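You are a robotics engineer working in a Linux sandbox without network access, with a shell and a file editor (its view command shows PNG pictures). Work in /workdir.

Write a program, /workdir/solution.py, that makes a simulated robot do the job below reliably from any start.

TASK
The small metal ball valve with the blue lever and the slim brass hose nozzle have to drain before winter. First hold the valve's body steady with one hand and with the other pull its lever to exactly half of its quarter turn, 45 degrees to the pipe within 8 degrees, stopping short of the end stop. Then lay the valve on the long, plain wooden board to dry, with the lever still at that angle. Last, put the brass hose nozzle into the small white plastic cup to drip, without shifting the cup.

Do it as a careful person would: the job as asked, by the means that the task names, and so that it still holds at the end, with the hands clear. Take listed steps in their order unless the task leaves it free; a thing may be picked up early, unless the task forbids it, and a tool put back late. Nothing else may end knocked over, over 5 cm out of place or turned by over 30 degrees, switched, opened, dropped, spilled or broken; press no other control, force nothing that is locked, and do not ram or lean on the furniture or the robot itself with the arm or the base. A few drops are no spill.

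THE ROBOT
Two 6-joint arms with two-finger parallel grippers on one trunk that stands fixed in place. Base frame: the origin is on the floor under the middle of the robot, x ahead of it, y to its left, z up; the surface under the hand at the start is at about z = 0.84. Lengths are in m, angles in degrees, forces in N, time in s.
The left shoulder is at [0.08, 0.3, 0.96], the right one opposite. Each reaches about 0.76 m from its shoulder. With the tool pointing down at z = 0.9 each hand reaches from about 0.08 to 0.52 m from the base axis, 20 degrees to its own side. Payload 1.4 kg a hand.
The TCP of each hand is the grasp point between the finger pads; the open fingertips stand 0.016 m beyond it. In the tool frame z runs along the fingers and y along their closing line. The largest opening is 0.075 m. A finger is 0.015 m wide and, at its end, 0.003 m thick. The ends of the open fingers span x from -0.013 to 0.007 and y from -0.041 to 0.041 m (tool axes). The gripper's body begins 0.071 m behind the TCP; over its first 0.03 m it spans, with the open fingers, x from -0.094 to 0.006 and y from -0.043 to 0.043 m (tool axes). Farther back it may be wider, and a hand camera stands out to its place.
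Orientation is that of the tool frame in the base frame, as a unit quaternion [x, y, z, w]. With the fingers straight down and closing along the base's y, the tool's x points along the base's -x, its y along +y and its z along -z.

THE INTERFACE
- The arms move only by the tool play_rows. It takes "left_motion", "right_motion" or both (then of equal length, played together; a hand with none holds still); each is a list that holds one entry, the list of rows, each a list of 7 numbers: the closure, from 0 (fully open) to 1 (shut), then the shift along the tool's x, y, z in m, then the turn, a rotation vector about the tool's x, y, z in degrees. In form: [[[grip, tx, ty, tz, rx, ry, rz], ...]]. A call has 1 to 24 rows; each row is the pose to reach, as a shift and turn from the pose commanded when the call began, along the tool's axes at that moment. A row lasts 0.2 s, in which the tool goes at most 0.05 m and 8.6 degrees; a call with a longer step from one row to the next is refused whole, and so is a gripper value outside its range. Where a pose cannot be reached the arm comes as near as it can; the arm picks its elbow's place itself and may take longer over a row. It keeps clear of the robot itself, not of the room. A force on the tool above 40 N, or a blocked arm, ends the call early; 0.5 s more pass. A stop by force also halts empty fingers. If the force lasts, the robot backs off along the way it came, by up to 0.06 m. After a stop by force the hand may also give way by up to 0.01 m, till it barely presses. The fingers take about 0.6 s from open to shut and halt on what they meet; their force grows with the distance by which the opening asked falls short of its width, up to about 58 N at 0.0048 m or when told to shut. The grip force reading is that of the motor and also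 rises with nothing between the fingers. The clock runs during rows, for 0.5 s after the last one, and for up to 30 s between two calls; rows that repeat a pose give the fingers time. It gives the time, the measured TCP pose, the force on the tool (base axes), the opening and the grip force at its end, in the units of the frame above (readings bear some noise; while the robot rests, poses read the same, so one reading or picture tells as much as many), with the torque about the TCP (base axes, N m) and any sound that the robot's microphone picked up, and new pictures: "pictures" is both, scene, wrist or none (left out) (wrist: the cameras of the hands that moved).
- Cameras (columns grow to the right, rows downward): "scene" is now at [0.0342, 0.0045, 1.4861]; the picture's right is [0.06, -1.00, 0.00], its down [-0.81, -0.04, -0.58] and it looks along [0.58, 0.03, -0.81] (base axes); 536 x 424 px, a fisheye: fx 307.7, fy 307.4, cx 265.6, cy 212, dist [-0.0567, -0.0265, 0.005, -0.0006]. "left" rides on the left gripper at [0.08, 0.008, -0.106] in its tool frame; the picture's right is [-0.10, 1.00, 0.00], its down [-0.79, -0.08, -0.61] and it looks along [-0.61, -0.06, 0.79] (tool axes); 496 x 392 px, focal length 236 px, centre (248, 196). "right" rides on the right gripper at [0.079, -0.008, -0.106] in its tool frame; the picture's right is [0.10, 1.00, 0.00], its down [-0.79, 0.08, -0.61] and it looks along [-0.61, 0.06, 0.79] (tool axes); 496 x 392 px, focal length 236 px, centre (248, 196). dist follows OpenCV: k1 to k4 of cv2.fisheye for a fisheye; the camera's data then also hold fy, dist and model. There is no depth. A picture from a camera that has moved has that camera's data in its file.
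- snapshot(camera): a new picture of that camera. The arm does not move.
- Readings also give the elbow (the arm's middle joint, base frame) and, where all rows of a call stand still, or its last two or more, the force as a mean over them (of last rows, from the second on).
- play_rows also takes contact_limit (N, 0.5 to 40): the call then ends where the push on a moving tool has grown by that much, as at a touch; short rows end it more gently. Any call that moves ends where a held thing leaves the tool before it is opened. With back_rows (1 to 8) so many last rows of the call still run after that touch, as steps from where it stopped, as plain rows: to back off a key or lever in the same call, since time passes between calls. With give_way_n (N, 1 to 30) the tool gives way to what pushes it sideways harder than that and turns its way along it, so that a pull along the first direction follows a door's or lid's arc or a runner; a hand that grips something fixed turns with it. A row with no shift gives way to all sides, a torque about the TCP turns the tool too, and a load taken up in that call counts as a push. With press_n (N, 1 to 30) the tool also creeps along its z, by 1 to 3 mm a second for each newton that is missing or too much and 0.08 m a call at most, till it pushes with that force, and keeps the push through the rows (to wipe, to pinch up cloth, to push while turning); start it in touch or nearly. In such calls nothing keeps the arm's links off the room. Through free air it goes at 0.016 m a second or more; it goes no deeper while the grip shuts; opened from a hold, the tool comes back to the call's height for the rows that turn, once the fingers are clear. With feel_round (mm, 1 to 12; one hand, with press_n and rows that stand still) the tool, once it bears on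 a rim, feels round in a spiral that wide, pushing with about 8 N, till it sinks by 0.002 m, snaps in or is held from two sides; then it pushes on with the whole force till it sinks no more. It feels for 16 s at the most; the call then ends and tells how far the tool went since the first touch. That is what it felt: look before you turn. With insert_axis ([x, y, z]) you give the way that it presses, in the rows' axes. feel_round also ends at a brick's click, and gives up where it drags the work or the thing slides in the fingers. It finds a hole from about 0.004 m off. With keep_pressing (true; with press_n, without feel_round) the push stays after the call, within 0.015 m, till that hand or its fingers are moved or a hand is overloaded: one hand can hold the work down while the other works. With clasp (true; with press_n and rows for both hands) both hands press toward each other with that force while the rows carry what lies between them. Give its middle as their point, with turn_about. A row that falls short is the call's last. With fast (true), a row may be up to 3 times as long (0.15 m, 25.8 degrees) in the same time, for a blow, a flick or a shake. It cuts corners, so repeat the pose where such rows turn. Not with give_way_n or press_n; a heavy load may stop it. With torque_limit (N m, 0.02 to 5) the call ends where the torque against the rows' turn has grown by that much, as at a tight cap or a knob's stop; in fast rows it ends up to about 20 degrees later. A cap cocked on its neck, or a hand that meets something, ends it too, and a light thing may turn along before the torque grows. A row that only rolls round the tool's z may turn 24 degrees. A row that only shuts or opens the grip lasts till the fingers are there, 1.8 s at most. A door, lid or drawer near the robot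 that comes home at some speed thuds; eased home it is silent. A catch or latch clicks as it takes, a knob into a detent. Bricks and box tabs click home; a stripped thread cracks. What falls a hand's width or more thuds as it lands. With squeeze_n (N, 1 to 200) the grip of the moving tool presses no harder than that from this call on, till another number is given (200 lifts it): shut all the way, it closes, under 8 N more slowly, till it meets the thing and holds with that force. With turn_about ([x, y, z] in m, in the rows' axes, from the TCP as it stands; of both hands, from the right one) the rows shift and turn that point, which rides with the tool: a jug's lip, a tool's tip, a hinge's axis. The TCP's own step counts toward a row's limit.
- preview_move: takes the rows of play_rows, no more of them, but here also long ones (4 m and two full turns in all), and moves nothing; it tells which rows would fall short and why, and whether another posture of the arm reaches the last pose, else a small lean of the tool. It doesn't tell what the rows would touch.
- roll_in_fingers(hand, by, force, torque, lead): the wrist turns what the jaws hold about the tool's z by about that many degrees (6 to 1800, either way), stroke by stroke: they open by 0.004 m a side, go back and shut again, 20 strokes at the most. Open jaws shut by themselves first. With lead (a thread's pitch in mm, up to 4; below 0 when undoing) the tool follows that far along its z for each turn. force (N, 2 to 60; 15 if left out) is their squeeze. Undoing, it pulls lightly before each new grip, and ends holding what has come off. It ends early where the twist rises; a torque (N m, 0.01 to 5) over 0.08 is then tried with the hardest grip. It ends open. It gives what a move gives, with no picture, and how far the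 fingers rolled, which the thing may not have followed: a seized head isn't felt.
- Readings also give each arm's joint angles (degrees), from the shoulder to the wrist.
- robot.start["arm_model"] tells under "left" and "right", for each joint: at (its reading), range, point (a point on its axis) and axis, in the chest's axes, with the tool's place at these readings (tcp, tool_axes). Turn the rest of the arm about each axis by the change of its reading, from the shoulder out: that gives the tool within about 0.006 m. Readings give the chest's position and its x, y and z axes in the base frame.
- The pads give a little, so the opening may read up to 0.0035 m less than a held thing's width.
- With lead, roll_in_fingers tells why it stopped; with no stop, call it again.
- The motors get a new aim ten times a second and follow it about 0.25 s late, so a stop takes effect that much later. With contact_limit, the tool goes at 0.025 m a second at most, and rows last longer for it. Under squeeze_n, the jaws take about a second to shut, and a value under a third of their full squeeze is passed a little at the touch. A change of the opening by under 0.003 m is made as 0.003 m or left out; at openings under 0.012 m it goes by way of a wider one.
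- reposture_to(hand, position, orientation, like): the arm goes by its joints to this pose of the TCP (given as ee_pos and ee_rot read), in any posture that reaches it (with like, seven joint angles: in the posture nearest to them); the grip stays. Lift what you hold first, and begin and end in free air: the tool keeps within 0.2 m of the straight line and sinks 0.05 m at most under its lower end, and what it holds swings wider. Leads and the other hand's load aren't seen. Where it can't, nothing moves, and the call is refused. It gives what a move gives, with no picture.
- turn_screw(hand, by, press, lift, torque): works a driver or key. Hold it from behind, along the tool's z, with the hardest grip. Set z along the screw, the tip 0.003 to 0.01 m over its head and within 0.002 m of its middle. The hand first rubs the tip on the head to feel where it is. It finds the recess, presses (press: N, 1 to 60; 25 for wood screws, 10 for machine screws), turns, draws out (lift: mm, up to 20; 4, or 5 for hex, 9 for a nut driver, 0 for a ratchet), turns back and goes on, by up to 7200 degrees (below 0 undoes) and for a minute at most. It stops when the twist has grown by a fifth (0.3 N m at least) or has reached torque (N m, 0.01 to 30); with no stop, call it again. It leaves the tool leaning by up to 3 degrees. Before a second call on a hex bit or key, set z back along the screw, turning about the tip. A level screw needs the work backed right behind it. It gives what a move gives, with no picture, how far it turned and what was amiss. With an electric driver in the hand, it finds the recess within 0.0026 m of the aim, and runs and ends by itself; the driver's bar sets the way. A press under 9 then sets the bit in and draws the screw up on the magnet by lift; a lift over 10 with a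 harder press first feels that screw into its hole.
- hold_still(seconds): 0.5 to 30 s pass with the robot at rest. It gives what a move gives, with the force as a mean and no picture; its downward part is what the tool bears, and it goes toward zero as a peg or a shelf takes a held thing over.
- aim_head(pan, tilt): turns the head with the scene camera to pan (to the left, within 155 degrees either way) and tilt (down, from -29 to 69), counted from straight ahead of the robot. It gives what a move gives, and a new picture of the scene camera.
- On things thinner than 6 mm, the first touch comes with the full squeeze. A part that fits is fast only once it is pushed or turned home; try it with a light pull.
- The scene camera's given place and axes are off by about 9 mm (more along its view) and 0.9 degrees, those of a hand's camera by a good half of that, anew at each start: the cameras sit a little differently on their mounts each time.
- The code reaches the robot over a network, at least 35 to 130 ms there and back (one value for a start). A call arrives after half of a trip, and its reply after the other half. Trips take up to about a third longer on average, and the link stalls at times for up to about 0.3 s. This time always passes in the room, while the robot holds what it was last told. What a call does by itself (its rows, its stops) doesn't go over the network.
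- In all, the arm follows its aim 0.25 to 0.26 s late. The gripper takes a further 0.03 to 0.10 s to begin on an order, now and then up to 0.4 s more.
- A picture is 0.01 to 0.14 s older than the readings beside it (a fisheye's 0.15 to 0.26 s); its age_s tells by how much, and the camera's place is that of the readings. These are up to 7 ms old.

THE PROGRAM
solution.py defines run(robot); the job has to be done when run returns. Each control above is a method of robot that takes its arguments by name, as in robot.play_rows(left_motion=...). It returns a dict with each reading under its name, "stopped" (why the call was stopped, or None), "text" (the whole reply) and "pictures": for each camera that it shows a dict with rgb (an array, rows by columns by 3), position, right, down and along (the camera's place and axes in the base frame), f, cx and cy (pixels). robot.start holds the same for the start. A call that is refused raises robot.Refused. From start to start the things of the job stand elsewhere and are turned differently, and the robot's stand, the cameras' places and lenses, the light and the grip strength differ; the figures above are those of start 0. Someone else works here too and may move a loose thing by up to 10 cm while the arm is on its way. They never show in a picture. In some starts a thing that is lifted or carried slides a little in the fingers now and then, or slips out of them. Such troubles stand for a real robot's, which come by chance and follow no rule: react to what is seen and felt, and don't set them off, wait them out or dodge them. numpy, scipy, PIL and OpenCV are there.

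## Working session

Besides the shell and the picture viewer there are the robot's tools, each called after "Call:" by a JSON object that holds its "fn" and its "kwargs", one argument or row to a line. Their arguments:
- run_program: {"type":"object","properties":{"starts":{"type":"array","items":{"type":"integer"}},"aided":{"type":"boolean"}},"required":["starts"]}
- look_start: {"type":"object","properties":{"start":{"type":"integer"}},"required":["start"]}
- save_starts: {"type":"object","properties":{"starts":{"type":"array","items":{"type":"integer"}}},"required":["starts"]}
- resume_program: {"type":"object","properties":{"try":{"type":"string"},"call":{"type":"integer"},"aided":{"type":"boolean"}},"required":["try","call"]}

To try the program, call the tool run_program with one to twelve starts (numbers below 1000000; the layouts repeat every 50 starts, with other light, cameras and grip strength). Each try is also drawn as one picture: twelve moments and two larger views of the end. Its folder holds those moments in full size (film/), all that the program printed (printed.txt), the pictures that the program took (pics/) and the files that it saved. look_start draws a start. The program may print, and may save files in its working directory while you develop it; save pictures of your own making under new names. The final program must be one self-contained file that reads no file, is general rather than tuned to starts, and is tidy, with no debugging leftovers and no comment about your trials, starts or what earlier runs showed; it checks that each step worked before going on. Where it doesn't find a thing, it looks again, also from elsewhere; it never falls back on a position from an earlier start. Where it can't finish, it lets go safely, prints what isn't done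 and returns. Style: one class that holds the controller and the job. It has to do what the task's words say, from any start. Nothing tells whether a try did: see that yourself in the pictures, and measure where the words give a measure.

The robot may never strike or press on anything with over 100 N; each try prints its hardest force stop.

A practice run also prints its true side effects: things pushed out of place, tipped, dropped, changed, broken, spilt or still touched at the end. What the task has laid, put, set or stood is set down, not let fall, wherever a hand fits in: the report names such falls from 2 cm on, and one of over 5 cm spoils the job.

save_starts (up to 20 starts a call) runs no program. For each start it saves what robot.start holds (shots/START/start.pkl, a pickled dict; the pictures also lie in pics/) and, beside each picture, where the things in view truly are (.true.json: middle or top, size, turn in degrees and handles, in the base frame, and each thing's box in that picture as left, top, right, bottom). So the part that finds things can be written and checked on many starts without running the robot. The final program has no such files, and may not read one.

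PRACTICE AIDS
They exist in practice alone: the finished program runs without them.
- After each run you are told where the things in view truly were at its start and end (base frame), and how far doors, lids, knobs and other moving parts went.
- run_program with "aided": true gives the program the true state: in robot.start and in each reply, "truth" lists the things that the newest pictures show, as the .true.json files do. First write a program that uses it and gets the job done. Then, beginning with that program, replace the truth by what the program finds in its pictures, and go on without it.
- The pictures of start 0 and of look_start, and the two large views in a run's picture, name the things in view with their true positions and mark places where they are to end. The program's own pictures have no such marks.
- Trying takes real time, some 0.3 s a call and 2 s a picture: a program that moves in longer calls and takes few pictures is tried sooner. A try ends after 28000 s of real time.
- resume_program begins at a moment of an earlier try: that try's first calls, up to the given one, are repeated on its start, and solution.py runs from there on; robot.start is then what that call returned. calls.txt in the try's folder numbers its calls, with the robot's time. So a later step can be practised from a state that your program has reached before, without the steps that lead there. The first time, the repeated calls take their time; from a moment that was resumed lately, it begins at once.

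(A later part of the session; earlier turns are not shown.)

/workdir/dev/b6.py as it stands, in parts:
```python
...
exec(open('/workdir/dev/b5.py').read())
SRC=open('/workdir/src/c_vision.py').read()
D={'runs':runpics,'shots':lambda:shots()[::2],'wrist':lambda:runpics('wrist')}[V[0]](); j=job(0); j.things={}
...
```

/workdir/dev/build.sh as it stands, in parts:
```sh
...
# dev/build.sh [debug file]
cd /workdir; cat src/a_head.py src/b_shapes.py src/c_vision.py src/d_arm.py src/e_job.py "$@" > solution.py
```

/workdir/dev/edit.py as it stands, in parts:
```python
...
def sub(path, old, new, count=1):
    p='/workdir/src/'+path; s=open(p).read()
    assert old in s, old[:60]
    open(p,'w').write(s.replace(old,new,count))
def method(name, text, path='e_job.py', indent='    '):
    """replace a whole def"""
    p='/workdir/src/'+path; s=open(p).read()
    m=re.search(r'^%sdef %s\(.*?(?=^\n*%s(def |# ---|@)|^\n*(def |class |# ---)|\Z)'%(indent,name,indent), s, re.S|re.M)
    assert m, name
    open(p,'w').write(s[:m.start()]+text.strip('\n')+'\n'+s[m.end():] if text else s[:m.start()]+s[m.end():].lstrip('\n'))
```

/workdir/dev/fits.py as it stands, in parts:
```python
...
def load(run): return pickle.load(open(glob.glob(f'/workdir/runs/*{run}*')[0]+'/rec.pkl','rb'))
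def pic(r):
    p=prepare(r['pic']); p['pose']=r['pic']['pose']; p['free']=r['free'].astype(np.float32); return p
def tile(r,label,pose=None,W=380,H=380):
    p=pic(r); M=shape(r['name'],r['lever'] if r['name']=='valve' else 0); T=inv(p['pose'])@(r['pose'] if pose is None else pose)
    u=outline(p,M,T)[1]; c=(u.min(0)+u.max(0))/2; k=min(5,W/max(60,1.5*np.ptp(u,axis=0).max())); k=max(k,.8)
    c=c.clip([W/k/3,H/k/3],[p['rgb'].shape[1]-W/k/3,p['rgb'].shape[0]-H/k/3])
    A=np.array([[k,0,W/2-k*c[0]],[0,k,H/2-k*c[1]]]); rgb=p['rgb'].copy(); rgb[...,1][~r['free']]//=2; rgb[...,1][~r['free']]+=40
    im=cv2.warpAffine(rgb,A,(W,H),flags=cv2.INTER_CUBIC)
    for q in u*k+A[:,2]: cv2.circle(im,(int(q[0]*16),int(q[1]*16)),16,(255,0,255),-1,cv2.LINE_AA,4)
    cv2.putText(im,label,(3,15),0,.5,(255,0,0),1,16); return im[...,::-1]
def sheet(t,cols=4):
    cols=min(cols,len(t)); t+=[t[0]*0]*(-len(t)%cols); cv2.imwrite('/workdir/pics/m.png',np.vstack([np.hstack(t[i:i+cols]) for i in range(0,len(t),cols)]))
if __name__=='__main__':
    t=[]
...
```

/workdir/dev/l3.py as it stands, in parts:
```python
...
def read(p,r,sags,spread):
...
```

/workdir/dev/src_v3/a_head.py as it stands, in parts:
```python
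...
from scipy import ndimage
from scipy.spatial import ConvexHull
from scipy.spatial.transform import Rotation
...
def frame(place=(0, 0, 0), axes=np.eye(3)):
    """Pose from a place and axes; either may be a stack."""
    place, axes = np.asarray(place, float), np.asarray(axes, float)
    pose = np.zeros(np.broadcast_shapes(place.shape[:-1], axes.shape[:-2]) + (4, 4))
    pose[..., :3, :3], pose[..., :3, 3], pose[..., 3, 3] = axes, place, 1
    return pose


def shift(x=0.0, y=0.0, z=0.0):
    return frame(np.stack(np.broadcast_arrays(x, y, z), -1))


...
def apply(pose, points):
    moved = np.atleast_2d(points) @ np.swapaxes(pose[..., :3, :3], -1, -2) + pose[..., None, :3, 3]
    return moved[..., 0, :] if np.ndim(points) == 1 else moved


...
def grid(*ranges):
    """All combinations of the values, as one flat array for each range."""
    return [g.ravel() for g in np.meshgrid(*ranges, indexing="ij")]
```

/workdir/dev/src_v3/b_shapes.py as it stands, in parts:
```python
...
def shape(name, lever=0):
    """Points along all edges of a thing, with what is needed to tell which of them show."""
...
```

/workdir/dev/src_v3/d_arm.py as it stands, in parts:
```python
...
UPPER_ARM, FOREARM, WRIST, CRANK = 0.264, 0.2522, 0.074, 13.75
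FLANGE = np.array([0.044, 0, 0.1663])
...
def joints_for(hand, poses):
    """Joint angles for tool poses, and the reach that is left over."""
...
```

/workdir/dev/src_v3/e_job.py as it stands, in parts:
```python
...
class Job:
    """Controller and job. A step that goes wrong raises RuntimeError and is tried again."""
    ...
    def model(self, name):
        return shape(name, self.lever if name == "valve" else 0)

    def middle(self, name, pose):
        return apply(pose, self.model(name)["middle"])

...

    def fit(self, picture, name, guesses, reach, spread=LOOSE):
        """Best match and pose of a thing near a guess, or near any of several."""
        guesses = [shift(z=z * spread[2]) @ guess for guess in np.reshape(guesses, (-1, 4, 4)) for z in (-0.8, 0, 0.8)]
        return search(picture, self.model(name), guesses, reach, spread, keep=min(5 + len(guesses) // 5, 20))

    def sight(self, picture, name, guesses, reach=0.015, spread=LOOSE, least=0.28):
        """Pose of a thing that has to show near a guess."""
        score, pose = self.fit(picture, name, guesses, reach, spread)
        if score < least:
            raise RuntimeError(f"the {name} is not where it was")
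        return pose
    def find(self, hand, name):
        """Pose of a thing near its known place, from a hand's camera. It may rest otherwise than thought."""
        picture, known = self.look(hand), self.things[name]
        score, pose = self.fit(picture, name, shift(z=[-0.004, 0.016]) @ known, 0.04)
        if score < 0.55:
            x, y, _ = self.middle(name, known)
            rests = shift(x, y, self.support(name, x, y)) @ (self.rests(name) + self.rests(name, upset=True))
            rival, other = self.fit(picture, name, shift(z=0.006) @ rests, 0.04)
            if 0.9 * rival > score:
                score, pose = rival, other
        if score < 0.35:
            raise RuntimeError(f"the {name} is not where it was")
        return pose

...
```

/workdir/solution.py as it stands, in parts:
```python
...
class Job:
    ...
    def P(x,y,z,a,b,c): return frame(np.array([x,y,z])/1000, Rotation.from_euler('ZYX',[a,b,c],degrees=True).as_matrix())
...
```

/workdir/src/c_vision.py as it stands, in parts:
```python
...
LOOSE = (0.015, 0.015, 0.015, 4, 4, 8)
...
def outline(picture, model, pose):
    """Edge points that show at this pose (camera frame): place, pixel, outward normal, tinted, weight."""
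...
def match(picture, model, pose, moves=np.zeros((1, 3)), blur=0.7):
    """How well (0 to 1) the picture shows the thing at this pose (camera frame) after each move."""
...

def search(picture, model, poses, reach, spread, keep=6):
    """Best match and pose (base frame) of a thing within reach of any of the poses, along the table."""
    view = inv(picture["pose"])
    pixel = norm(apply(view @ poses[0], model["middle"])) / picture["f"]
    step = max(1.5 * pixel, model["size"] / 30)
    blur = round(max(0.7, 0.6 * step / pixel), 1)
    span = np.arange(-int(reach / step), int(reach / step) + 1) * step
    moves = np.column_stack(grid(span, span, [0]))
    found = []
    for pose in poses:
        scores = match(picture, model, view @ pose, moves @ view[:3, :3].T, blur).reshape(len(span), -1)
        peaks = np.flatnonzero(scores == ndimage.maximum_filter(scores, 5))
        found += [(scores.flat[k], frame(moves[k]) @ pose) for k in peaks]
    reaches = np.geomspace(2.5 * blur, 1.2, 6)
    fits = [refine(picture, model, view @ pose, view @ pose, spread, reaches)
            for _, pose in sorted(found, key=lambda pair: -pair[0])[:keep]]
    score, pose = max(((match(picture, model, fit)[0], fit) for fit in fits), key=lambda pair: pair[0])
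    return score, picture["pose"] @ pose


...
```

```bash
cd /workdir && cat > dev/k2.py <<'EOF'
import sys
exec(open('/workdir/dev/fits.py').read().split("if __name__")[0])
exec(open('/workdir/src/d_arm.py').read())
import re,ast,os
import matplotlib; matplotlib.use('Agg'); import matplotlib.pyplot as plt
EOF
python3 -c "import matplotlib" 2>&1; cat > dev/k2.py <<'EOF'
import sys
exec(open('/workdir/dev/fits.py').read().split("if __name__")[0])
exec(open('/workdir/src/d_arm.py').read())
import re,ast,os
for d in sorted(glob.glob('/workdir/runs/02[6-9]*')):
    if not os.path.exists(d+'/rec.pkl'): continue
    R=pickle.load(open(d+'/rec.pkl','rb')); T={}; hand=None; rows=[]
    for l in open(d+'/log.txt'):
        s=l.strip(); m=re.match(r'TRUE (.*?) ([\(\-\d].*)',s)
        if m: T[m[1]]=ast.literal_eval(m[2])
        m=re.match(r'(travel|settle) ([lr])',s)
        if m: hand={'l':'left','r':'right'}[m[2]]
        m=re.match(r'fit(\d+)',s)
        if m:
            r=R[int(m[1])]; p=r['pic']
            if 'dist' in p or r['score']<0.45 or 'pick' not in r['where'] or 'check_hold' in r['where'] or hand!='right': continue
            n={'valve':'ball valve','nozzle':'hose nozzle'}[r['name']]
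            if r['name']=='nozzle' and T[n][2]>20: continue
            mid=apply(r['pose'],[0,0,0.0425 if n[0]=='h' else 0.022 if T[n][2]<20 else .017])
            tool_=p['tool']; e=(mid-np.array(T[n][0]))*1000
            j=joints_for(hand,tool_[None])[0][0]; out=np.array([np.cos(np.radians(j[0])),np.sin(np.radians(j[0])),0]); pitch=j[1]+j[2]+j[3]
            j4=apply(tool_,-FLANGE)-WRIST*(out*np.sin(np.radians(pitch))+np.array([0,0,1])*np.cos(np.radians(pitch)))
            dd=(apply(tool_,[-0.035,0,-0.12])-j4)@out*1000
            if T[n][2]<20: tv=np.degrees(np.cross([0,0,1],r['pose'][:3,2]))
            else: x=r['pose'][:3,0]; tv=np.degrees(np.cross(x*[1,1,0],x))
            rows.append((dd,tv@np.cross([0,0,1],out),e@out,e[2]))
    rows.sort(); print(d.split('/')[-1],' '.join('%.0f:(%.0f,%.0f,%.0f)'%r for r in rows[::1+len(rows)//9]))
EOF
python3 dev/k2.py
```

```text
Traceback (most recent call last):
  File "<string>", line 1, in <module>
    import matplotlib
ModuleNotFoundError: No module named 'matplotlib'
026_start10 -3:(-4,5,3) 2:(-5,6,4) 12:(-4,4,5) 52:(-4,5,8) 55:(-2,6,9) 55:(-2,8,9) 58:(-1,6,10) 61:(-1,4,9)
026_start13 -5:(-1,2,-3) 15:(-2,5,-5) 46:(-3,3,9) 50:(-4,5,10) 50:(-2,3,8) 67:(0,3,8) 72:(-1,7,4) 88:(-0,5,9) 90:(2,6,8)
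026_start22 -14:(0,2,1) -3:(-0,3,1) 42:(-3,5,1) 49:(1,1,3) 61:(-1,4,-2) 63:(1,2,2) 67:(-2,4,-1) 86:(1,7,2) 88:(-1,3,2)
026_start4 45:(0,2,4) 48:(0,3,4) 49:(2,3,2) 52:(1,4,3) 52:(3,3,2) 53:(1,2,4) 62:(-0,-0,3)
026_start7 -2:(-2,11,5) 2:(-3,6,7) 69:(-5,11,18) 80:(6,7,11) 84:(3,11,13)
026_start8 -7:(3,-2,-0) 14:(1,-4,-5) 38:(4,-1,-3) 47:(4,-1,-3) 62:(3,1,-5) 64:(3,-0,-5) 69:(4,2,-9) 71:(3,-0,-9) 71:(4,2,-9)
027_start10 34:(-6,8,8) 61:(-4,8,10) 66:(-5,6,10) 67:(-5,3,9) 67:(-4,3,9)
027_start4 62:(-1,3,3) 64:(-1,-0,4) 102:(-2,3,5) 104:(-4,4,6) 107:(0,0,5) 111:(3,10,3) 113:(-1,8,4)
027_start7 4:(-3,11,6) 6:(-3,8,7) 7:(-3,5,7) 8:(-3,14,6) 67:(-6,3,16) 70:(-5,8,19) 76:(0,5,13)
027_start8 -8:(2,-2,-2) -6:(2,1,0) 12:(2,-3,-3) 61:(3,-1,-5) 68:(2,-2,-3)
028_start10 33:(-5,11,8) 50:(-5,8,8) 57:(-5,5,9) 58:(-5,3,10) 58:(-5,2,9) 70:(-2,5,10) 70:(-2,5,10) 73:(-2,2,11)
028_start4 62:(-1,2,3) 64:(-0,1,4) 64:(1,-1,3) 64:(-0,-1,3) 103:(3,5,3) 103:(2,9,1) 104:(1,12,-6) 105:(2,4,5)
028_start7 1:(-2,12,7) 4:(-3,9,7) 5:(-3,15,6) 7:(-3,7,7) 69:(-5,8,19) 76:(-6,0,18) 77:(-6,2,18)
028_start8 -11:(2,-2,-0) -10:(2,-0,2) -8:(3,-0,0) 8:(3,-4,-3) 62:(2,1,-4) 63:(3,-1,-4) 67:(2,-1,-4) 67:(2,-1,-4)
029_start11 -8:(3,-17,-29) 7:(6,7,-3) 9:(5,9,-3) 12:(5,10,-3) 18:(2,-27,-23) 22:(6,-2,-6)
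029_start12 41:(-1,1,4) 43:(-1,1,4) 68:(0,6,3) 70:(0,5,3) 75:(0,5,3) 75:(0,5,2)
029_start15 62:(2,-2,0) 63:(2,-1,1) 63:(1,-2,1) 63:(1,-3,2)
029_start16 -15:(5,-11,-4) -12:(5,-4,-3) 31:(6,-4,-15) 35:(7,-8,-17) 47:(7,-7,-20) 48:(7,1,-17) 78:(7,4,-16) 81:(6,-9,-20)
```

```bash
cd /workdir && python3 - <<'EOF'
import sys; sys.path.insert(0,'dev')
from edit import *
sub('c_vision.py','''def search(picture, model, poses, reach, spread, keep=6):
    """Best match and pose (base frame) of a thing within reach of any of the poses, along the table."""''','''def search(picture, model, poses, reach, spread, keep=6, normal=(0, 0, 1)):
    """Best match and pose (base frame) of a thing within reach of any of the poses, across a normal."""''')
sub('c_vision.py','''    moves = np.column_stack(grid(span, span, [0]))
''','''    moves = np.column_stack(grid(span, span)) @ null_space([normal]).T
''')
sub('a_head.py','from scipy.spatial import ConvexHull','from scipy.linalg import null_space\nfrom scipy.spatial import ConvexHull')
method('fit','''
    def fit(self, picture, name, guesses, reach, spread=LOOSE):
        """Best match and pose of a thing near a guess, or near any of several."""
        guesses = np.reshape(guesses, (-1, 4, 4))
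        ray = self.middle(name, guesses[0]) - picture["pose"][:3, 3]
        steps = int(7 * reach / norm(ray)) + 1
        depths = np.linspace(-0.7, 0.7, 2 * steps + 1)[:, None] * reach * ray / norm(ray)
        guesses = (frame(depths)[:, None] @ guesses).reshape(-1, 4, 4)
        return search(picture, self.model(name), guesses, reach, spread, min(5 + len(guesses) // 5, 20), ray)
''')
sub('e_job.py','self.fit(picture, name, shift(z=[-0.004, 0.016]) @ known, 0.04)','self.fit(picture, name, known, 0.045)')
sub('e_job.py','self.fit(picture, name, shift(z=0.006) @ rests, 0.04)','self.fit(picture, name, rests, 0.04)')
EOF
cat > dev/f5.py <<'EOF'
# rerun recorded wrist fits with the present fit()
import sys,time,os
exec(open('/workdir/dev/fits.py').read().split("if __name__")[0])
for f in ('d_arm','e_job'): exec(open(f'/workdir/src/{f}.py').read())
j=Job.__new__(Job); n=0; diffs=[]
for d in sorted(glob.glob('/workdir/runs/'+sys.argv[1]+'*')):
    R=pickle.load(open(d+'/rec.pkl','rb'))
    for i,r in enumerate(R):
        if 'dist' in r['pic'] or 'survey' in r['where'] or r['poses'] is None: continue
        j.lever=r['lever']; P=np.array(r['poses']); reach,spread=r['args'][:2]; g=P[1::3]
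        if 'find' in r['where']: g=shift(z=0.004)@P[1]; reach=0.045
        elif 'read_lever' in r['where'] and len(g)>4: g=g[4:8]; reach=0.04
        t=time.time(); s,p=j.fit(pic(r),r['name'],g,reach,spread); t=time.time()-t
        e=norm(j.middle(r['name'],p)-j.middle(r['name'],r['pose']))*1000; diffs.append((s-r['score'],e))
        if abs(s-r['score'])>0.04 or e>3: print(d.split('/')[-1],i,r['where'][-1],r['name'],'%.2f -> %.2f moved %.0f  %.1fs'%(r['score'],s,e,t))
print(len(diffs),np.median(diffs,0))
EOF
(python3 dev/f5.py 028 > /tmp/a.txt &  python3 dev/f5.py 029_start1[126] > /tmp/b.txt; wait); cat /tmp/a.txt /tmp/b.txt
```

```text
028_start10 7 take valve 0.12 -> 0.19 moved 24  0.1s
028_start10 36 find valve 0.28 -> 0.23 moved 13  0.1s
028_start10 44 find valve 0.22 -> 0.22 moved 9  0.1s
028_start10 52 find valve 0.22 -> 0.22 moved 12  0.1s
028_start10 60 find valve 0.23 -> 0.23 moved 5  0.1s
028_start10 68 find valve 0.22 -> 0.22 moved 11  0.1s
028_start4 22 find nozzle 0.60 -> 0.60 moved 21  0.1s
028_start4 23 take nozzle 0.57 -> 0.55 moved 10  0.1s
028_start4 27 check_hold nozzle 0.75 -> 0.67 moved 28  0.0s
028_start4 29 stand_nozzle cup 0.21 -> 0.23 moved 18  0.1s
028_start4 31 stand_nozzle cup 0.17 -> 0.19 moved 22  0.1s
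028_start7 34 check_hold nozzle 0.75 -> 0.75 moved 16  0.0s
028_start8 29 find nozzle 0.63 -> 0.64 moved 6  0.1s
028_start8 36 stand_nozzle cup 0.14 -> 0.11 moved 24  0.1s
94 [1.12846792e-06 2.01734055e-01]
029_start11 15 find valve 0.25 -> 0.28 moved 46  0.1s
029_start11 22 find valve 0.27 -> 0.29 moved 47  0.2s
029_start11 29 find valve 0.26 -> 0.27 moved 15  0.2s
029_start11 36 find valve 0.27 -> 0.28 moved 48  0.1s
029_start11 43 find valve 0.29 -> 0.29 moved 51  0.1s
029_start11 52 take valve 0.04 -> 0.05 moved 22  0.1s
029_start11 58 find valve 0.30 -> 0.57 moved 24  0.1s
029_start12 64 find nozzle 0.77 -> 0.76 moved 9  0.1s
029_start12 73 find nozzle 0.05 -> 0.11 moved 45  0.1s
029_start12 79 find nozzle 0.05 -> 0.11 moved 45  0.1s
029_start12 85 find nozzle 0.05 -> 0.12 moved 47  0.1s
029_start12 91 find nozzle 0.05 -> 0.13 moved 49  0.1s
029_start12 97 find nozzle 0.05 -> 0.11 moved 56  0.1s
029_start12 103 find nozzle 0.04 -> 0.12 moved 42  0.1s
029_start12 109 find nozzle 0.05 -> 0.11 moved 46  0.1s
029_start16 18 check_hold valve 0.55 -> 0.54 moved 6  0.2s
029_start16 43 find nozzle 0.59 -> 0.59 moved 12  0.1s
029_start16 47 check_hold nozzle 0.68 -> 0.67 moved 10  0.1s
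029_start16 52 find nozzle 0.03 -> 0.03 moved 46  0.1s
029_start16 58 find nozzle 0.04 -> 0.06 moved 93  0.1s
029_start16 64 find nozzle 0.04 -> 0.10 moved 68  0.1s
029_start16 70 find nozzle 0.04 -> 0.13 moved 101  0.1s
029_start16 76 find nozzle 0.04 -> 0.06 moved 95  0.1s
029_start16 82 find nozzle 0.03 -> 0.10 moved 85  0.1s
98 [0.00037859 0.34294111]
```

```bash
cd /workdir && cat > dev/f6.py <<'EOF'
import sys,time,os
exec(open('/workdir/dev/fits.py').read().split("if __name__")[0])
for f in ('d_arm','e_job'): exec(open(f'/workdir/src/{f}.py').read())
j=Job.__new__(Job); t=[]
def S(x): return '[%d %d %d|%d %d %d]' % (*np.round(x[:3, 3] * 1000), *np.round(Rotation.from_matrix(x[:3, :3]).as_euler('ZYX', degrees=True)))
for a in sys.argv[1:]:
    if '_' in a: R=load(a); run=a; continue
    r=R[int(a)]; j.lever=r['lever']; P=np.array(r['poses']); reach,spread=r['args'][:2]; g=P[1::3]
    if 'find' in r['where']: g=shift(z=0.004)@P[1]; reach=0.045
    s,p=j.fit(pic(r),r['name'],g,reach,spread); print(a,S(np.reshape(g,(-1,4,4))[0]),S(r['pose']),S(p))
    t+=[tile(r,'old %s %.2f'%(a,r['score'])),tile(r,'new %.2f'%s,p)]
sheet(t)
EOF
python3 dev/f6.py 028_start4 22 23 27 028_start7 34 029_start16 43 47; grep -n "TRUE hose" runs/028_start4/log.txt | head -5
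```

```text
22 [737 -105 840|0 0 0] [740 -106 844|0 2 -1] [748 -103 824|0 1 -1]
23 [740 -106 844|0 2 -1] [748 -104 833|0 0 -4] [738 -107 828|0 3 -2]
27 [576 35 926|11 1 -2] [567 26 931|12 -3 -1] [587 44 922|11 -3 0]
34 [575 31 877|0 5 2] [570 29 881|0 4 1] [580 29 873|0 10 -1]
43 [647 -7 840|0 0 0] [653 -14 857|0 -1 3] [647 -9 863|0 -3 0]
47 [650 -22 880|0 -2 1] [636 -7 887|0 -2 5] [639 -11 883|0 2 8]
4:   TRUE hose nozzle ([0.738, -0.109, 0.882], -158.0, 0)
139:         TRUE hose nozzle ([0.737, -0.107, 0.883], -158.0, 2)
142:         TRUE hose nozzle ([0.732, -0.109, 0.925], -158.0, 2)
146:       TRUE hose nozzle ([0.565, 0.025, 0.967], -146.0, 3)
151:       TRUE hose nozzle ([0.614, 0.066, 0.992], -137.0, 6)
```

View /workdir/pics/m.png

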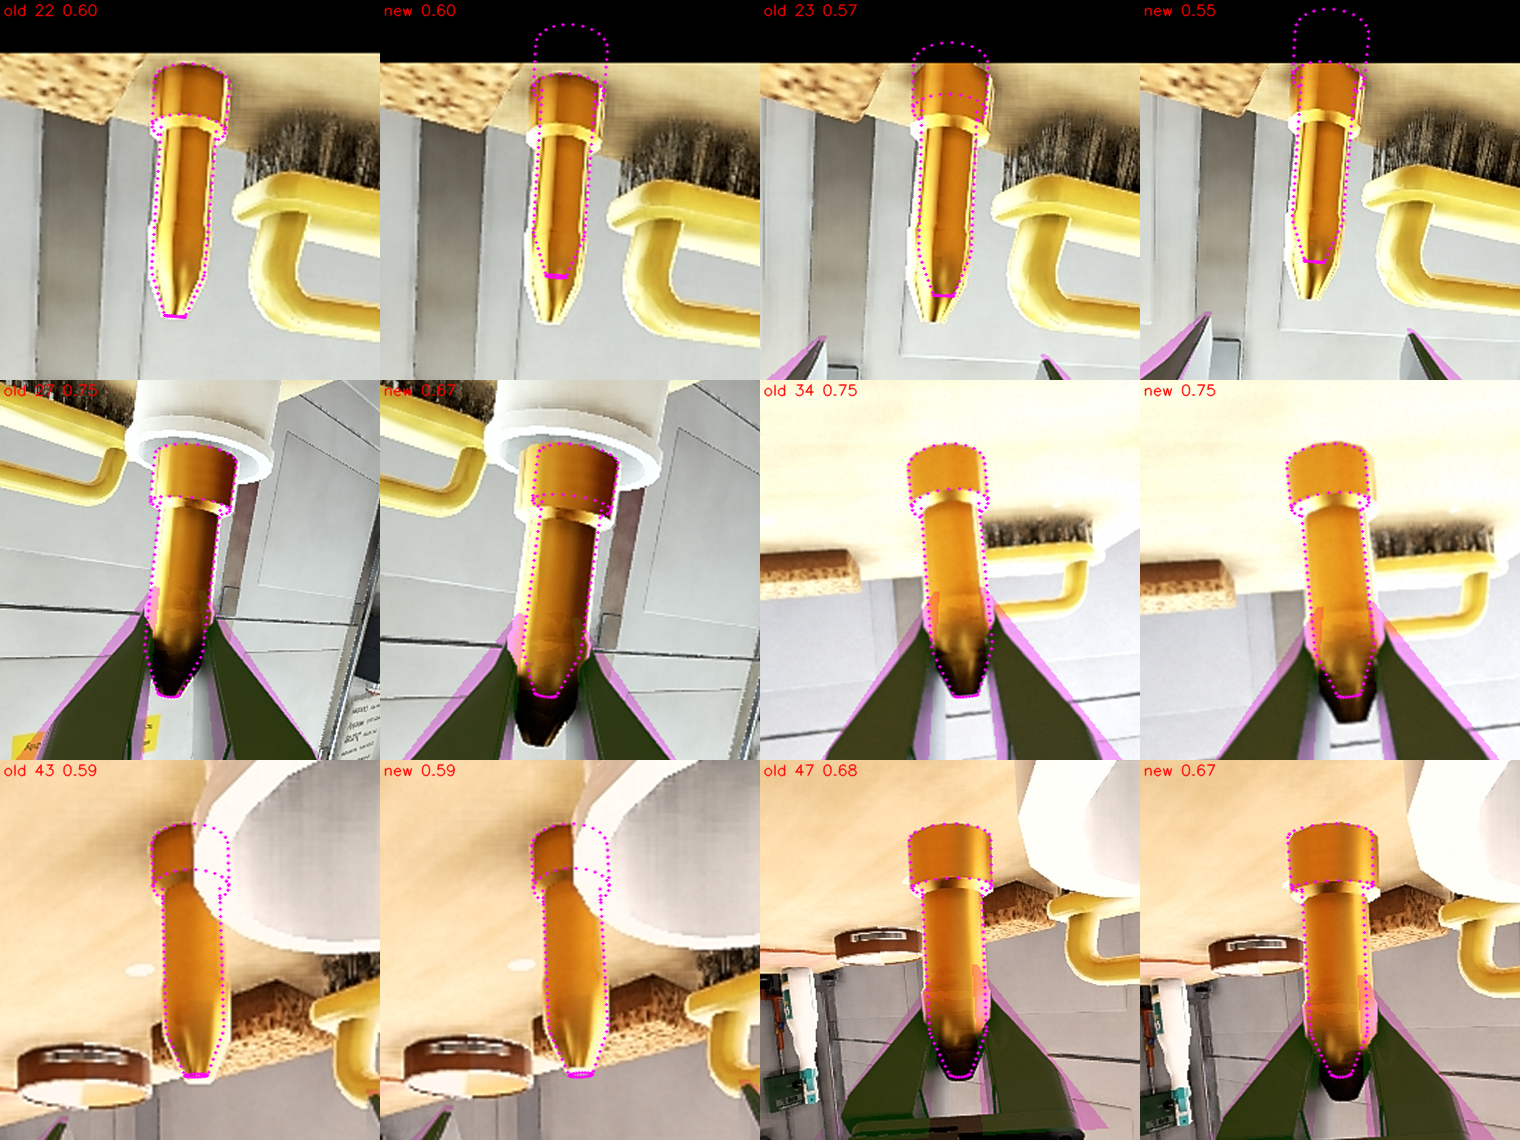

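```bash
cd /workdir && cat > dev/n1.py <<'EOF'
import sys,time,os
exec(open('/workdir/dev/fits.py').read().split("if __name__")[0])
D=[]
for d in sorted(glob.glob('/workdir/runs/0[12]*')):
    if not os.path.exists(d+'/rec.pkl'): continue
    try: R=pickle.load(open(d+'/rec.pkl','rb'))
    except Exception as e: print(d,e); continue
    seen=set()
    for i,r in enumerate(R):
        if r['name']!='nozzle' or 'dist' in r['pic'] or 'survey' in r['where'] or r['score']<0.4 or 'pose' not in r['pic']: continue
        k=int(r['pic']['rgb'].sum())
        if k in seen: continue
        seen.add(k); r['id']=d.split('/')[-1].replace('_start','_')+' %d'%i; D.append(r)
print(len(D)); pickle.dump(D,open('/workdir/dev/noz.pkl','wb'))
import collections; print(collections.Counter(r['id'].split()[0] for r in D))
EOF
python3 dev/n1.py; python3 - <<'EOF'
import sys; sys.argv=['x']
exec(open('/workdir/dev/fits.py').read().split("if __name__")[0])
D=pickle.load(open('/workdir/dev/noz.pkl','rb'))
D=[r for r in D if 'check_hold' not in r['where'] and r['score']>0.72]
best={}
for r in D:
    k=r['id'].split()[0].split('_')[1]
    best[k]=r
sheet([tile(r,r['id']+' %.2f'%r['score'],W=260,H=520)[:, :] for r in list(best.values())[:6]],6)
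t=[]
for r in list(best.values())[:6]:
    p=pic(r); u=outline(p,shape('nozzle'),inv(p['pose'])@r['pose'])[1]; c=(u.min(0)+u.max(0))/2; k=760/np.ptp(u[:,1])/1.15
    A=np.array([[k,0,150-k*c[0]],[0,k,380-k*c[1]]]); im=cv2.warpAffine(p['rgb'],A,(300,760),flags=cv2.INTER_CUBIC)
    for q in u*k+A[:,2]: cv2.circle(im,(int(q[0]*16),int(q[1]*16)),20,(255,0,255),-1,cv2.LINE_AA,4)
    t.append(im[...,::-1])
sheet(t,6)
EOF
```

```text
Traceback (most recent call last):
  File "/workdir/dev/n1.py", line 10, in <module>
    if r['name']!='nozzle' or 'dist' in r['pic'] or 'survey' in r['where'] or r['score']<0.4 or 'pose' not in r['pic']: continue
                                                                ~^^^^^^^^^
KeyError: 'where'
Traceback (most recent call last):
  File "<stdin>", line 3, in <module>
FileNotFoundError: [Errno 2] No such file or directory: '/workdir/dev/noz.pkl'
```

View /workdir/pics/m.png

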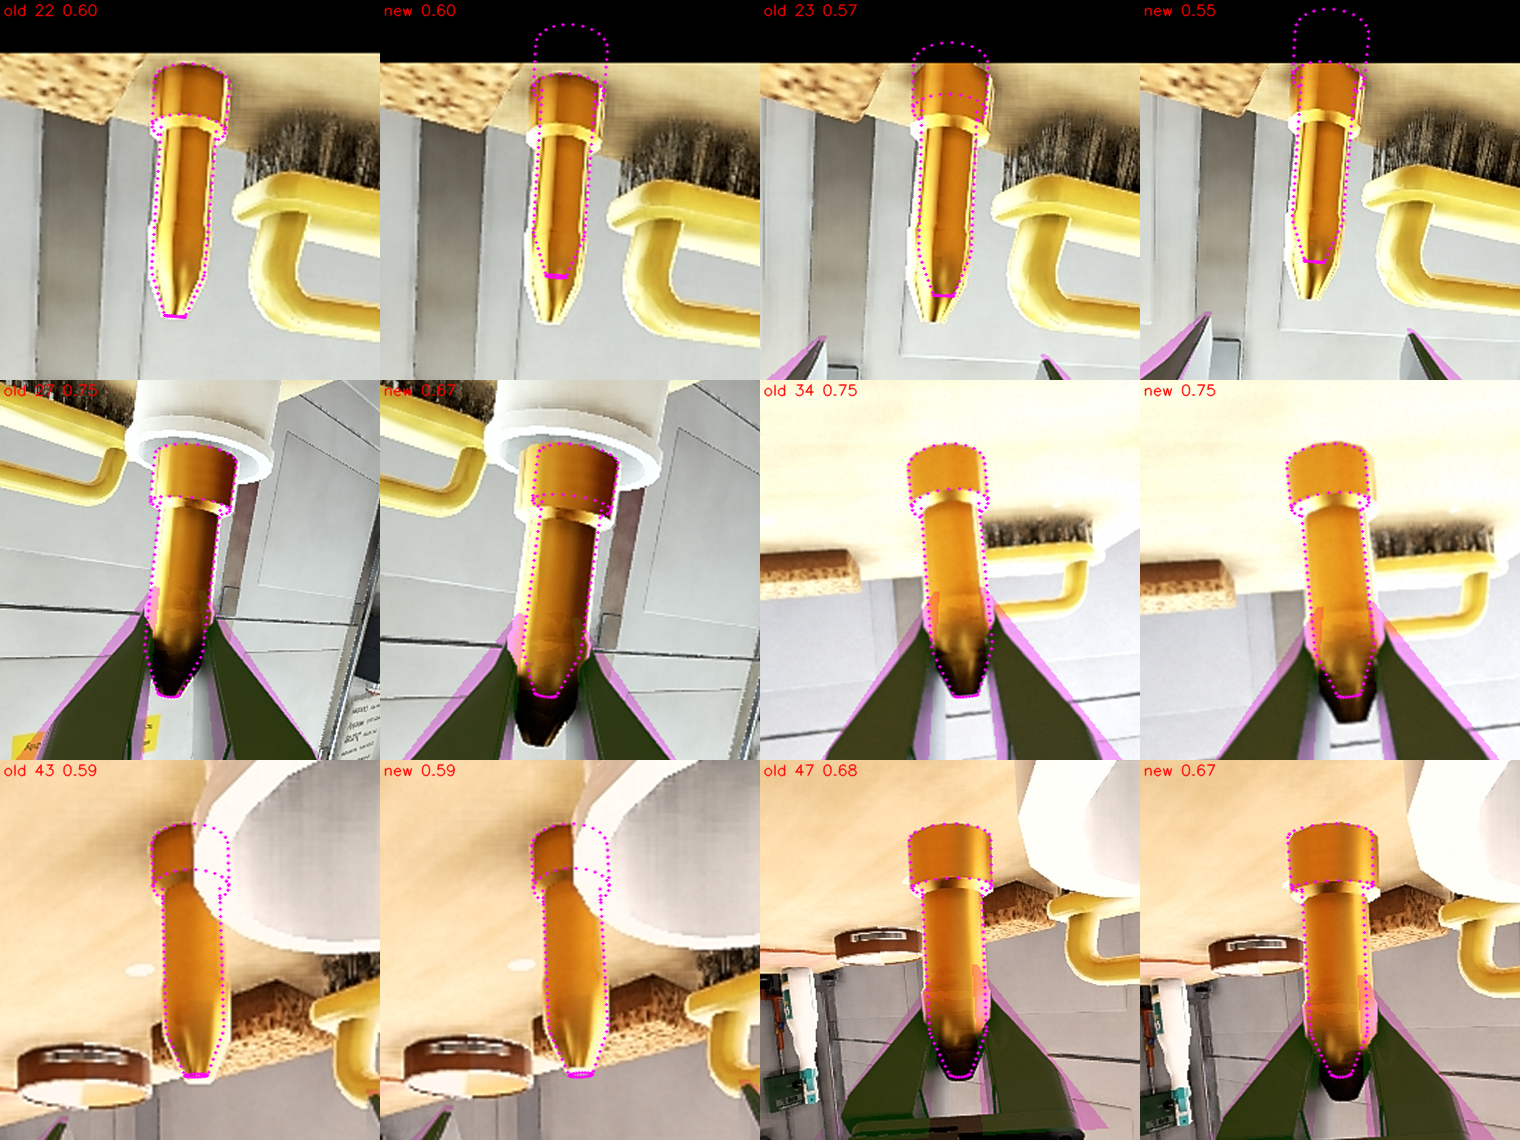

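```bash
cd /workdir && sed -i "s/'survey' in r\['where'\]/'survey' in r.setdefault('where',[])/" dev/n1.py && python3 dev/n1.py && cat > dev/n2.py <<'EOF'
import sys
exec(open('/workdir/dev/fits.py').read().split("if __name__")[0])
def big(r,pose,label,W=230,H=560):
    p=pic(r); u=outline(p,shape('nozzle'),inv(p['pose'])@pose)[1]; c=(u.min(0)+u.max(0))/2; k=min(H/np.ptp(u[:,1]),W/np.ptp(u[:,0]))/1.25
    A=np.array([[k,0,W/2-k*c[0]],[0,k,H/2-k*c[1]]]); im=cv2.warpAffine(p['rgb'],A,(W,H),flags=cv2.INTER_CUBIC)
    for q in u*k+A[:,2]: cv2.circle(im,(int(q[0]*16),int(q[1]*16)),16,(255,0,255),-1,cv2.LINE_AA,4)
    cv2.putText(im,label,(3,15),0,.45,(255,0,0),1,16); return im[...,::-1]
if __name__=='__main__':
    D=pickle.load(open('/workdir/dev/noz.pkl','rb'))
    D=[r for r in D if 'check_hold' not in r['where'] and r['score']>0.72]
    best={}
    for r in D: best[r['id'].split()[0].split('_')[1]]=r
    sheet([big(r,r['pose'],r['id'],300,760) for r in list(best.values())[:6]],6)
EOF
python3 dev/n2.py
```

```text
146
Counter({'016_9': 19, '027_4': 17, '020_0': 14, '027_8': 10, '020_4': 9, '020_1': 8, '029_16': 8, '016_3': 7, '020_9': 7, '019_9': 6, '020_5': 6, '027_10': 6, '027_7': 6, '028_4': 6, '028_7': 6, '028_8': 6, '029_12': 5})
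```

View /workdir/pics/m.png

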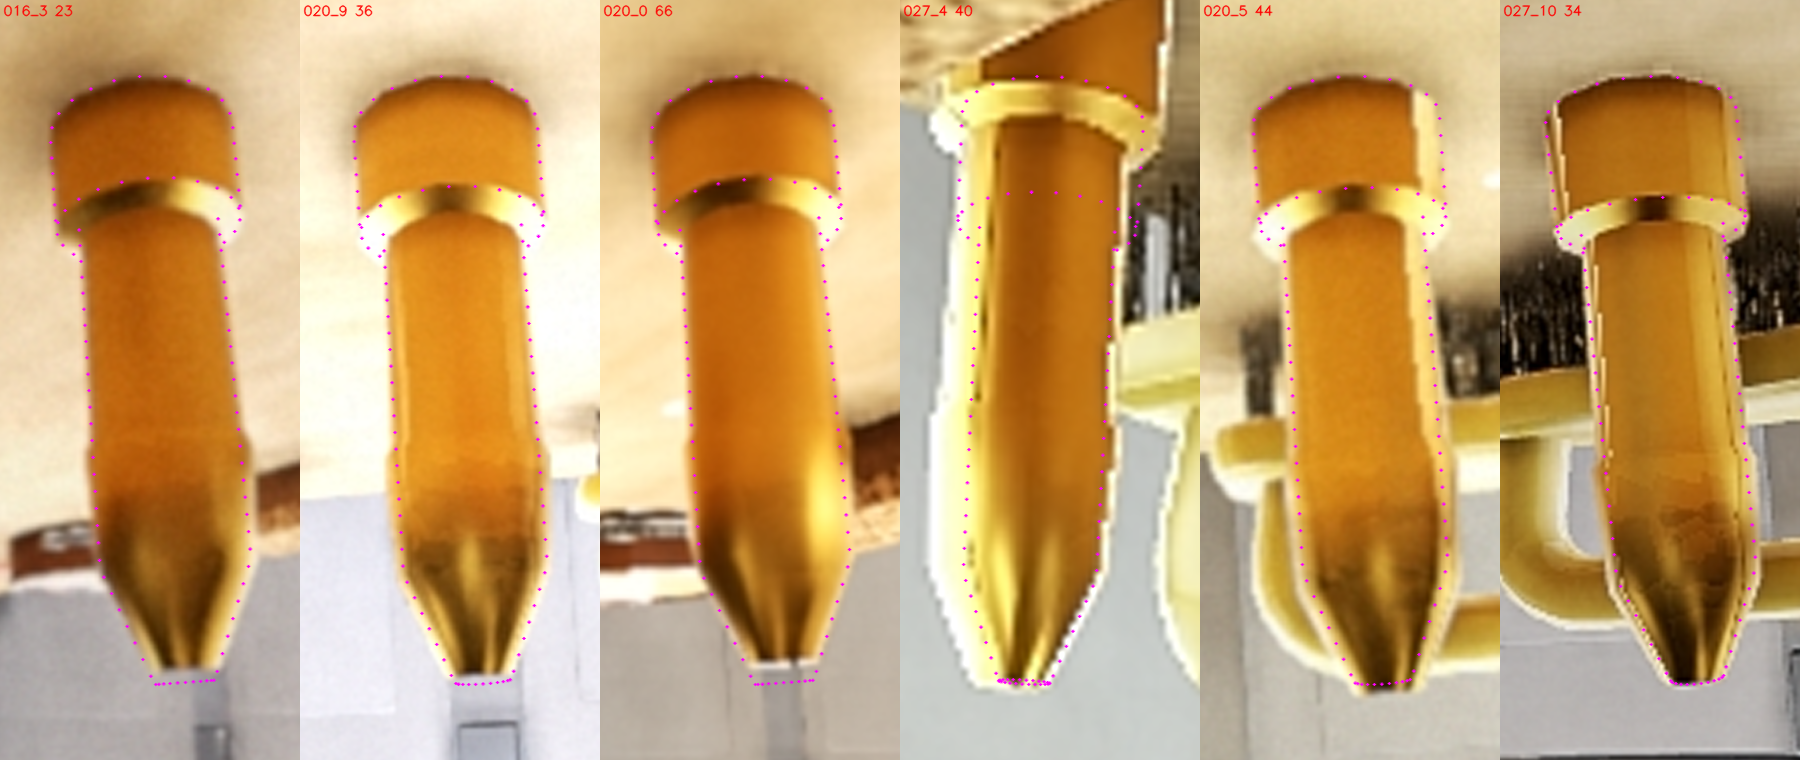

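```bash
cd /workdir && cat > dev/n3.py <<'EOF'
import sys
exec(open('/workdir/dev/n2.py').read().split("if __name__=='__main__':\n    D=")[0])
for f in ('d_arm','e_job'): exec(open(f'/workdir/src/{f}.py').read())
D=pickle.load(open('/workdir/dev/noz.pkl','rb'))
D=[r for r in D if r['pose'][2,2]>0.9 and not r['id'].startswith('020_1 ')]
M=shape('nozzle'); L0=M['length'].copy(); j=Job.__new__(Job); j.lever=0
def weigh(cross,cone,tip):
    a=abs(M['along'][:,2]); z=M['points'][:,2]
    M['length'][:]=L0*np.where(a<0.5,np.where(z>0.08,tip,cross),np.where(a<0.97,cone,1))
if __name__=='__main__':
    weigh(3,4,8); G=[]; t=[]
    for r in D:
        p=pic(r); cands=[j.fit(p,'nozzle',r['pose'],reach,LOOSE) for reach in (0.008,0.02,0.03)]
        s,g=max(cands,key=lambda c:c[0]); G.append(g); e=norm(j.middle('nozzle',g)-j.middle('nozzle',r['pose']))*1000
        t.append(big(r,g,'%s %.2f %.0f'%(r['id'],s,e),120,260)) if len(G)%2 else 0
    pickle.dump(G,open('/workdir/dev/nozg.pkl','wb')); print(len(t)); sheet(t[:64],16)
EOF
python3 dev/n3.py
```

```text
69
```

View /workdir/pics/m.png

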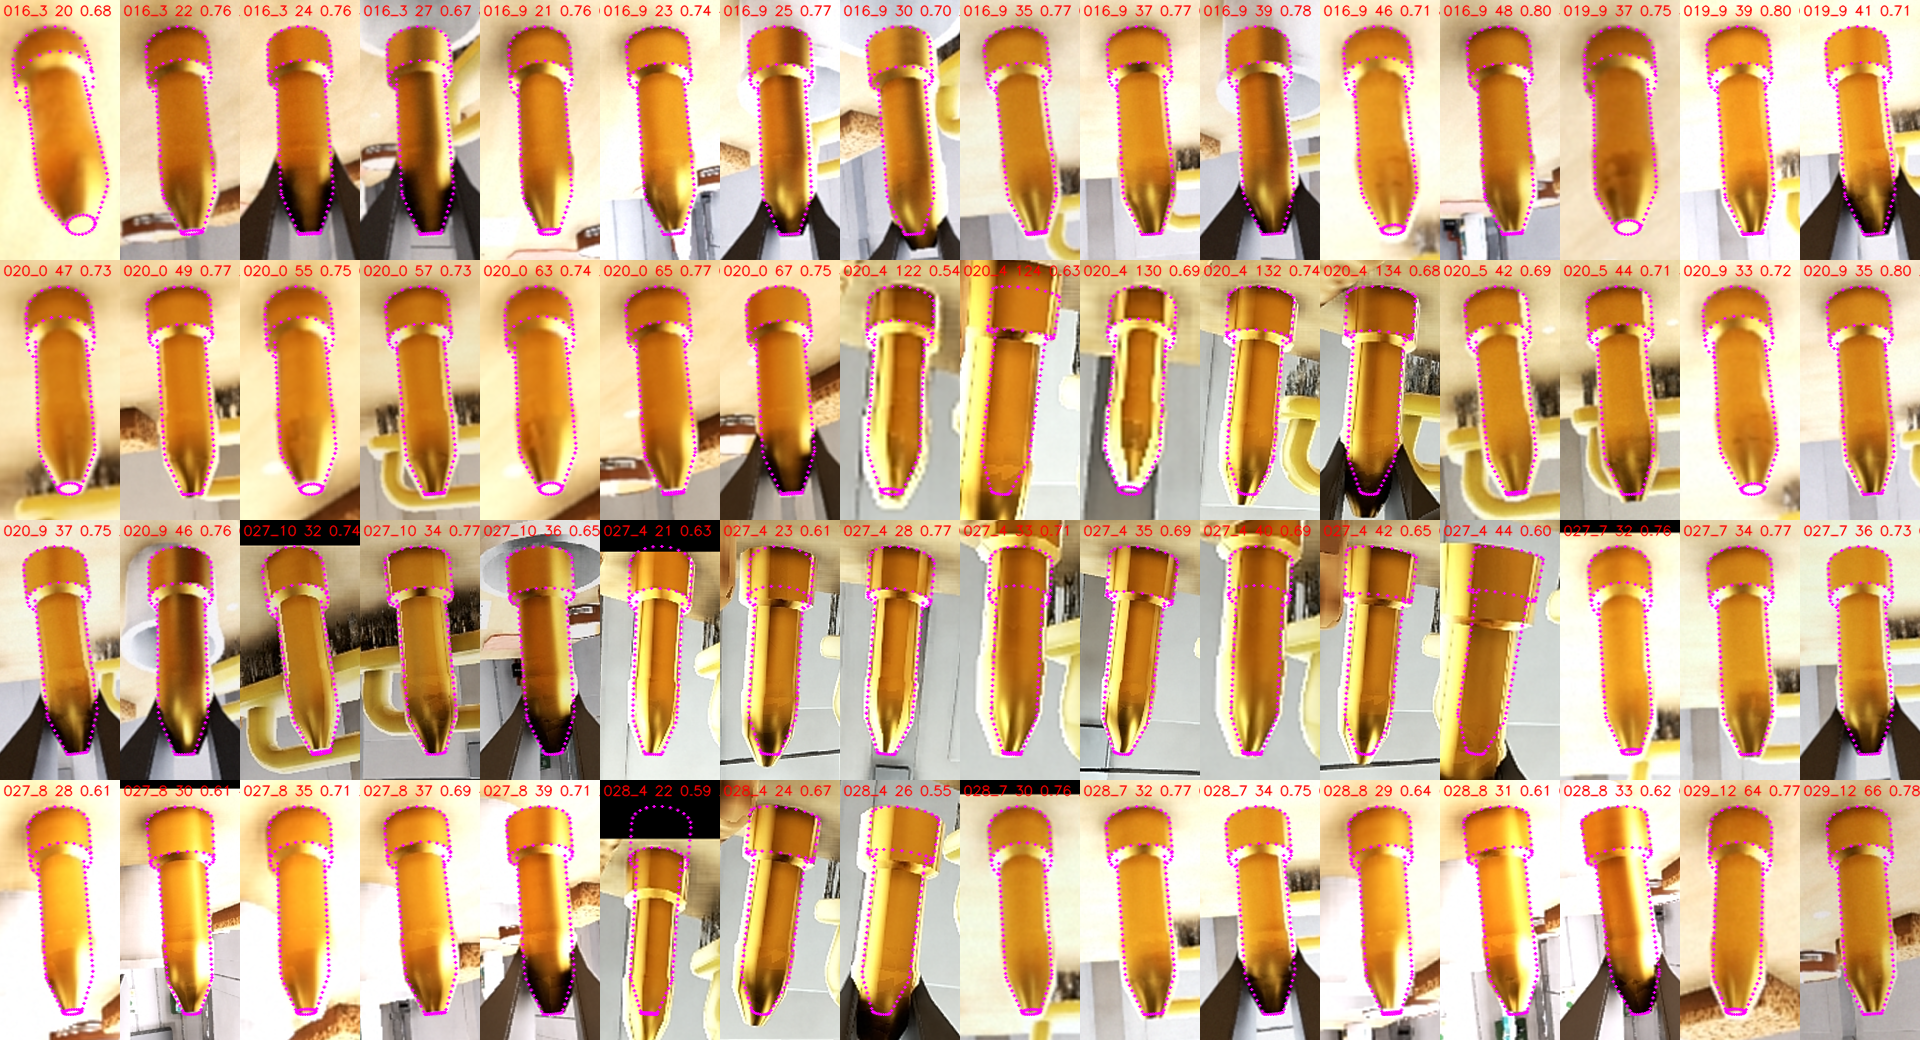

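```bash
cd /workdir && cat > dev/n4.py <<'EOF'
import sys
exec(open('/workdir/dev/n3.py').read().split("if __name__=='__main__':\n    weigh")[0])
t=[]
for r in D:
    if r['id'] not in ('020_4 124','020_4 134','027_4 44','027_4 42','028_4 22','028_4 24','028_4 26','027_4 33'): continue
    p=pic(r); ray=j.middle('nozzle',r['pose'])-p['pose'][:3,3]; out=[]
    for w in ((1,1,1),(3,4,8)):
        weigh(*w); row=[]
        for k in np.arange(-0.35,0.11,0.05):
            s,g=search(p,M,[frame(k*ray)@r['pose']],0.025,(0.003,0.003,0.003,4,4,4),10,ray); row.append((s,norm(j.middle('nozzle',g)-p['pose'][:3,3])*1000,g))
        print(r['id'],w,' '.join('%.0f:%.2f'%(d,s) for s,d,g in row))
    s,d,g=max(row,key=lambda a:a[0]); t.append(big(r,g,'%s %.2f %.0f'%(r['id'],s,d),220,480))
sheet(t,8)
EOF
python3 dev/n4.py
```

```text
020_4 124 (1, 1, 1) 134:0.50 137:0.54 147:0.62 155:0.59 160:0.54 180:0.50 189:0.55 199:0.61 206:0.63 214:0.63
020_4 124 (3, 4, 8) 137:0.50 137:0.50 142:0.53 152:0.49 161:0.49 180:0.44 189:0.47 201:0.48 205:0.47 211:0.46
020_4 134 (1, 1, 1) 94:0.26 97:0.27 99:0.31 107:0.34 118:0.50 126:0.62 132:0.69 132:0.64 138:0.64 146:0.66
020_4 134 (3, 4, 8) 88:0.20 98:0.29 101:0.30 109:0.40 111:0.40 118:0.48 132:0.66 132:0.67 132:0.67 143:0.57
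027_4 33 (1, 1, 1) 169:0.42 184:0.49 194:0.43 208:0.59 220:0.64 232:0.63 245:0.61 260:0.67 273:0.71 284:0.67
027_4 33 (3, 4, 8) 175:0.36 184:0.44 192:0.48 216:0.63 218:0.62 232:0.57 253:0.60 260:0.61 273:0.63 277:0.60
027_4 42 (1, 1, 1) 96:0.28 112:0.32 117:0.42 122:0.31 137:0.54 138:0.55 144:0.62 149:0.64 151:0.63 160:0.61
027_4 42 (3, 4, 8) 94:0.23 109:0.21 117:0.46 120:0.33 138:0.51 138:0.51 140:0.51 141:0.48 150:0.54 158:0.50
027_4 44 (1, 1, 1) 85:0.22 91:0.29 98:0.32 112:0.46 115:0.51 116:0.51 121:0.49 129:0.53 131:0.56 140:0.50
027_4 44 (3, 4, 8) 89:0.23 92:0.32 107:0.35 112:0.39 113:0.33 116:0.48 116:0.48 116:0.48 136:0.37 146:0.43
028_4 22 (1, 1, 1) 139:0.27 155:0.21 167:0.24 181:0.41 188:0.42 197:0.50 209:0.51 217:0.67 230:0.60 239:0.57
028_4 22 (3, 4, 8) 145:0.32 159:0.30 170:0.36 183:0.41 183:0.40 193:0.43 211:0.52 218:0.54 229:0.52 238:0.61
028_4 24 (1, 1, 1) 95:0.30 110:0.34 116:0.40 123:0.42 131:0.58 133:0.61 135:0.62 143:0.67 144:0.65 155:0.57
028_4 24 (3, 4, 8) 98:0.29 110:0.28 115:0.39 116:0.40 134:0.56 134:0.57 135:0.57 142:0.62 143:0.61 161:0.51
028_4 26 (1, 1, 1) 87:0.31 99:0.34 114:0.40 111:0.33 119:0.54 123:0.41 132:0.49 144:0.55 148:0.55 150:0.55
028_4 26 (3, 4, 8) 92:0.36 102:0.40 102:0.40 111:0.35 121:0.51 121:0.51 122:0.51 146:0.44 148:0.45 148:0.45
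```

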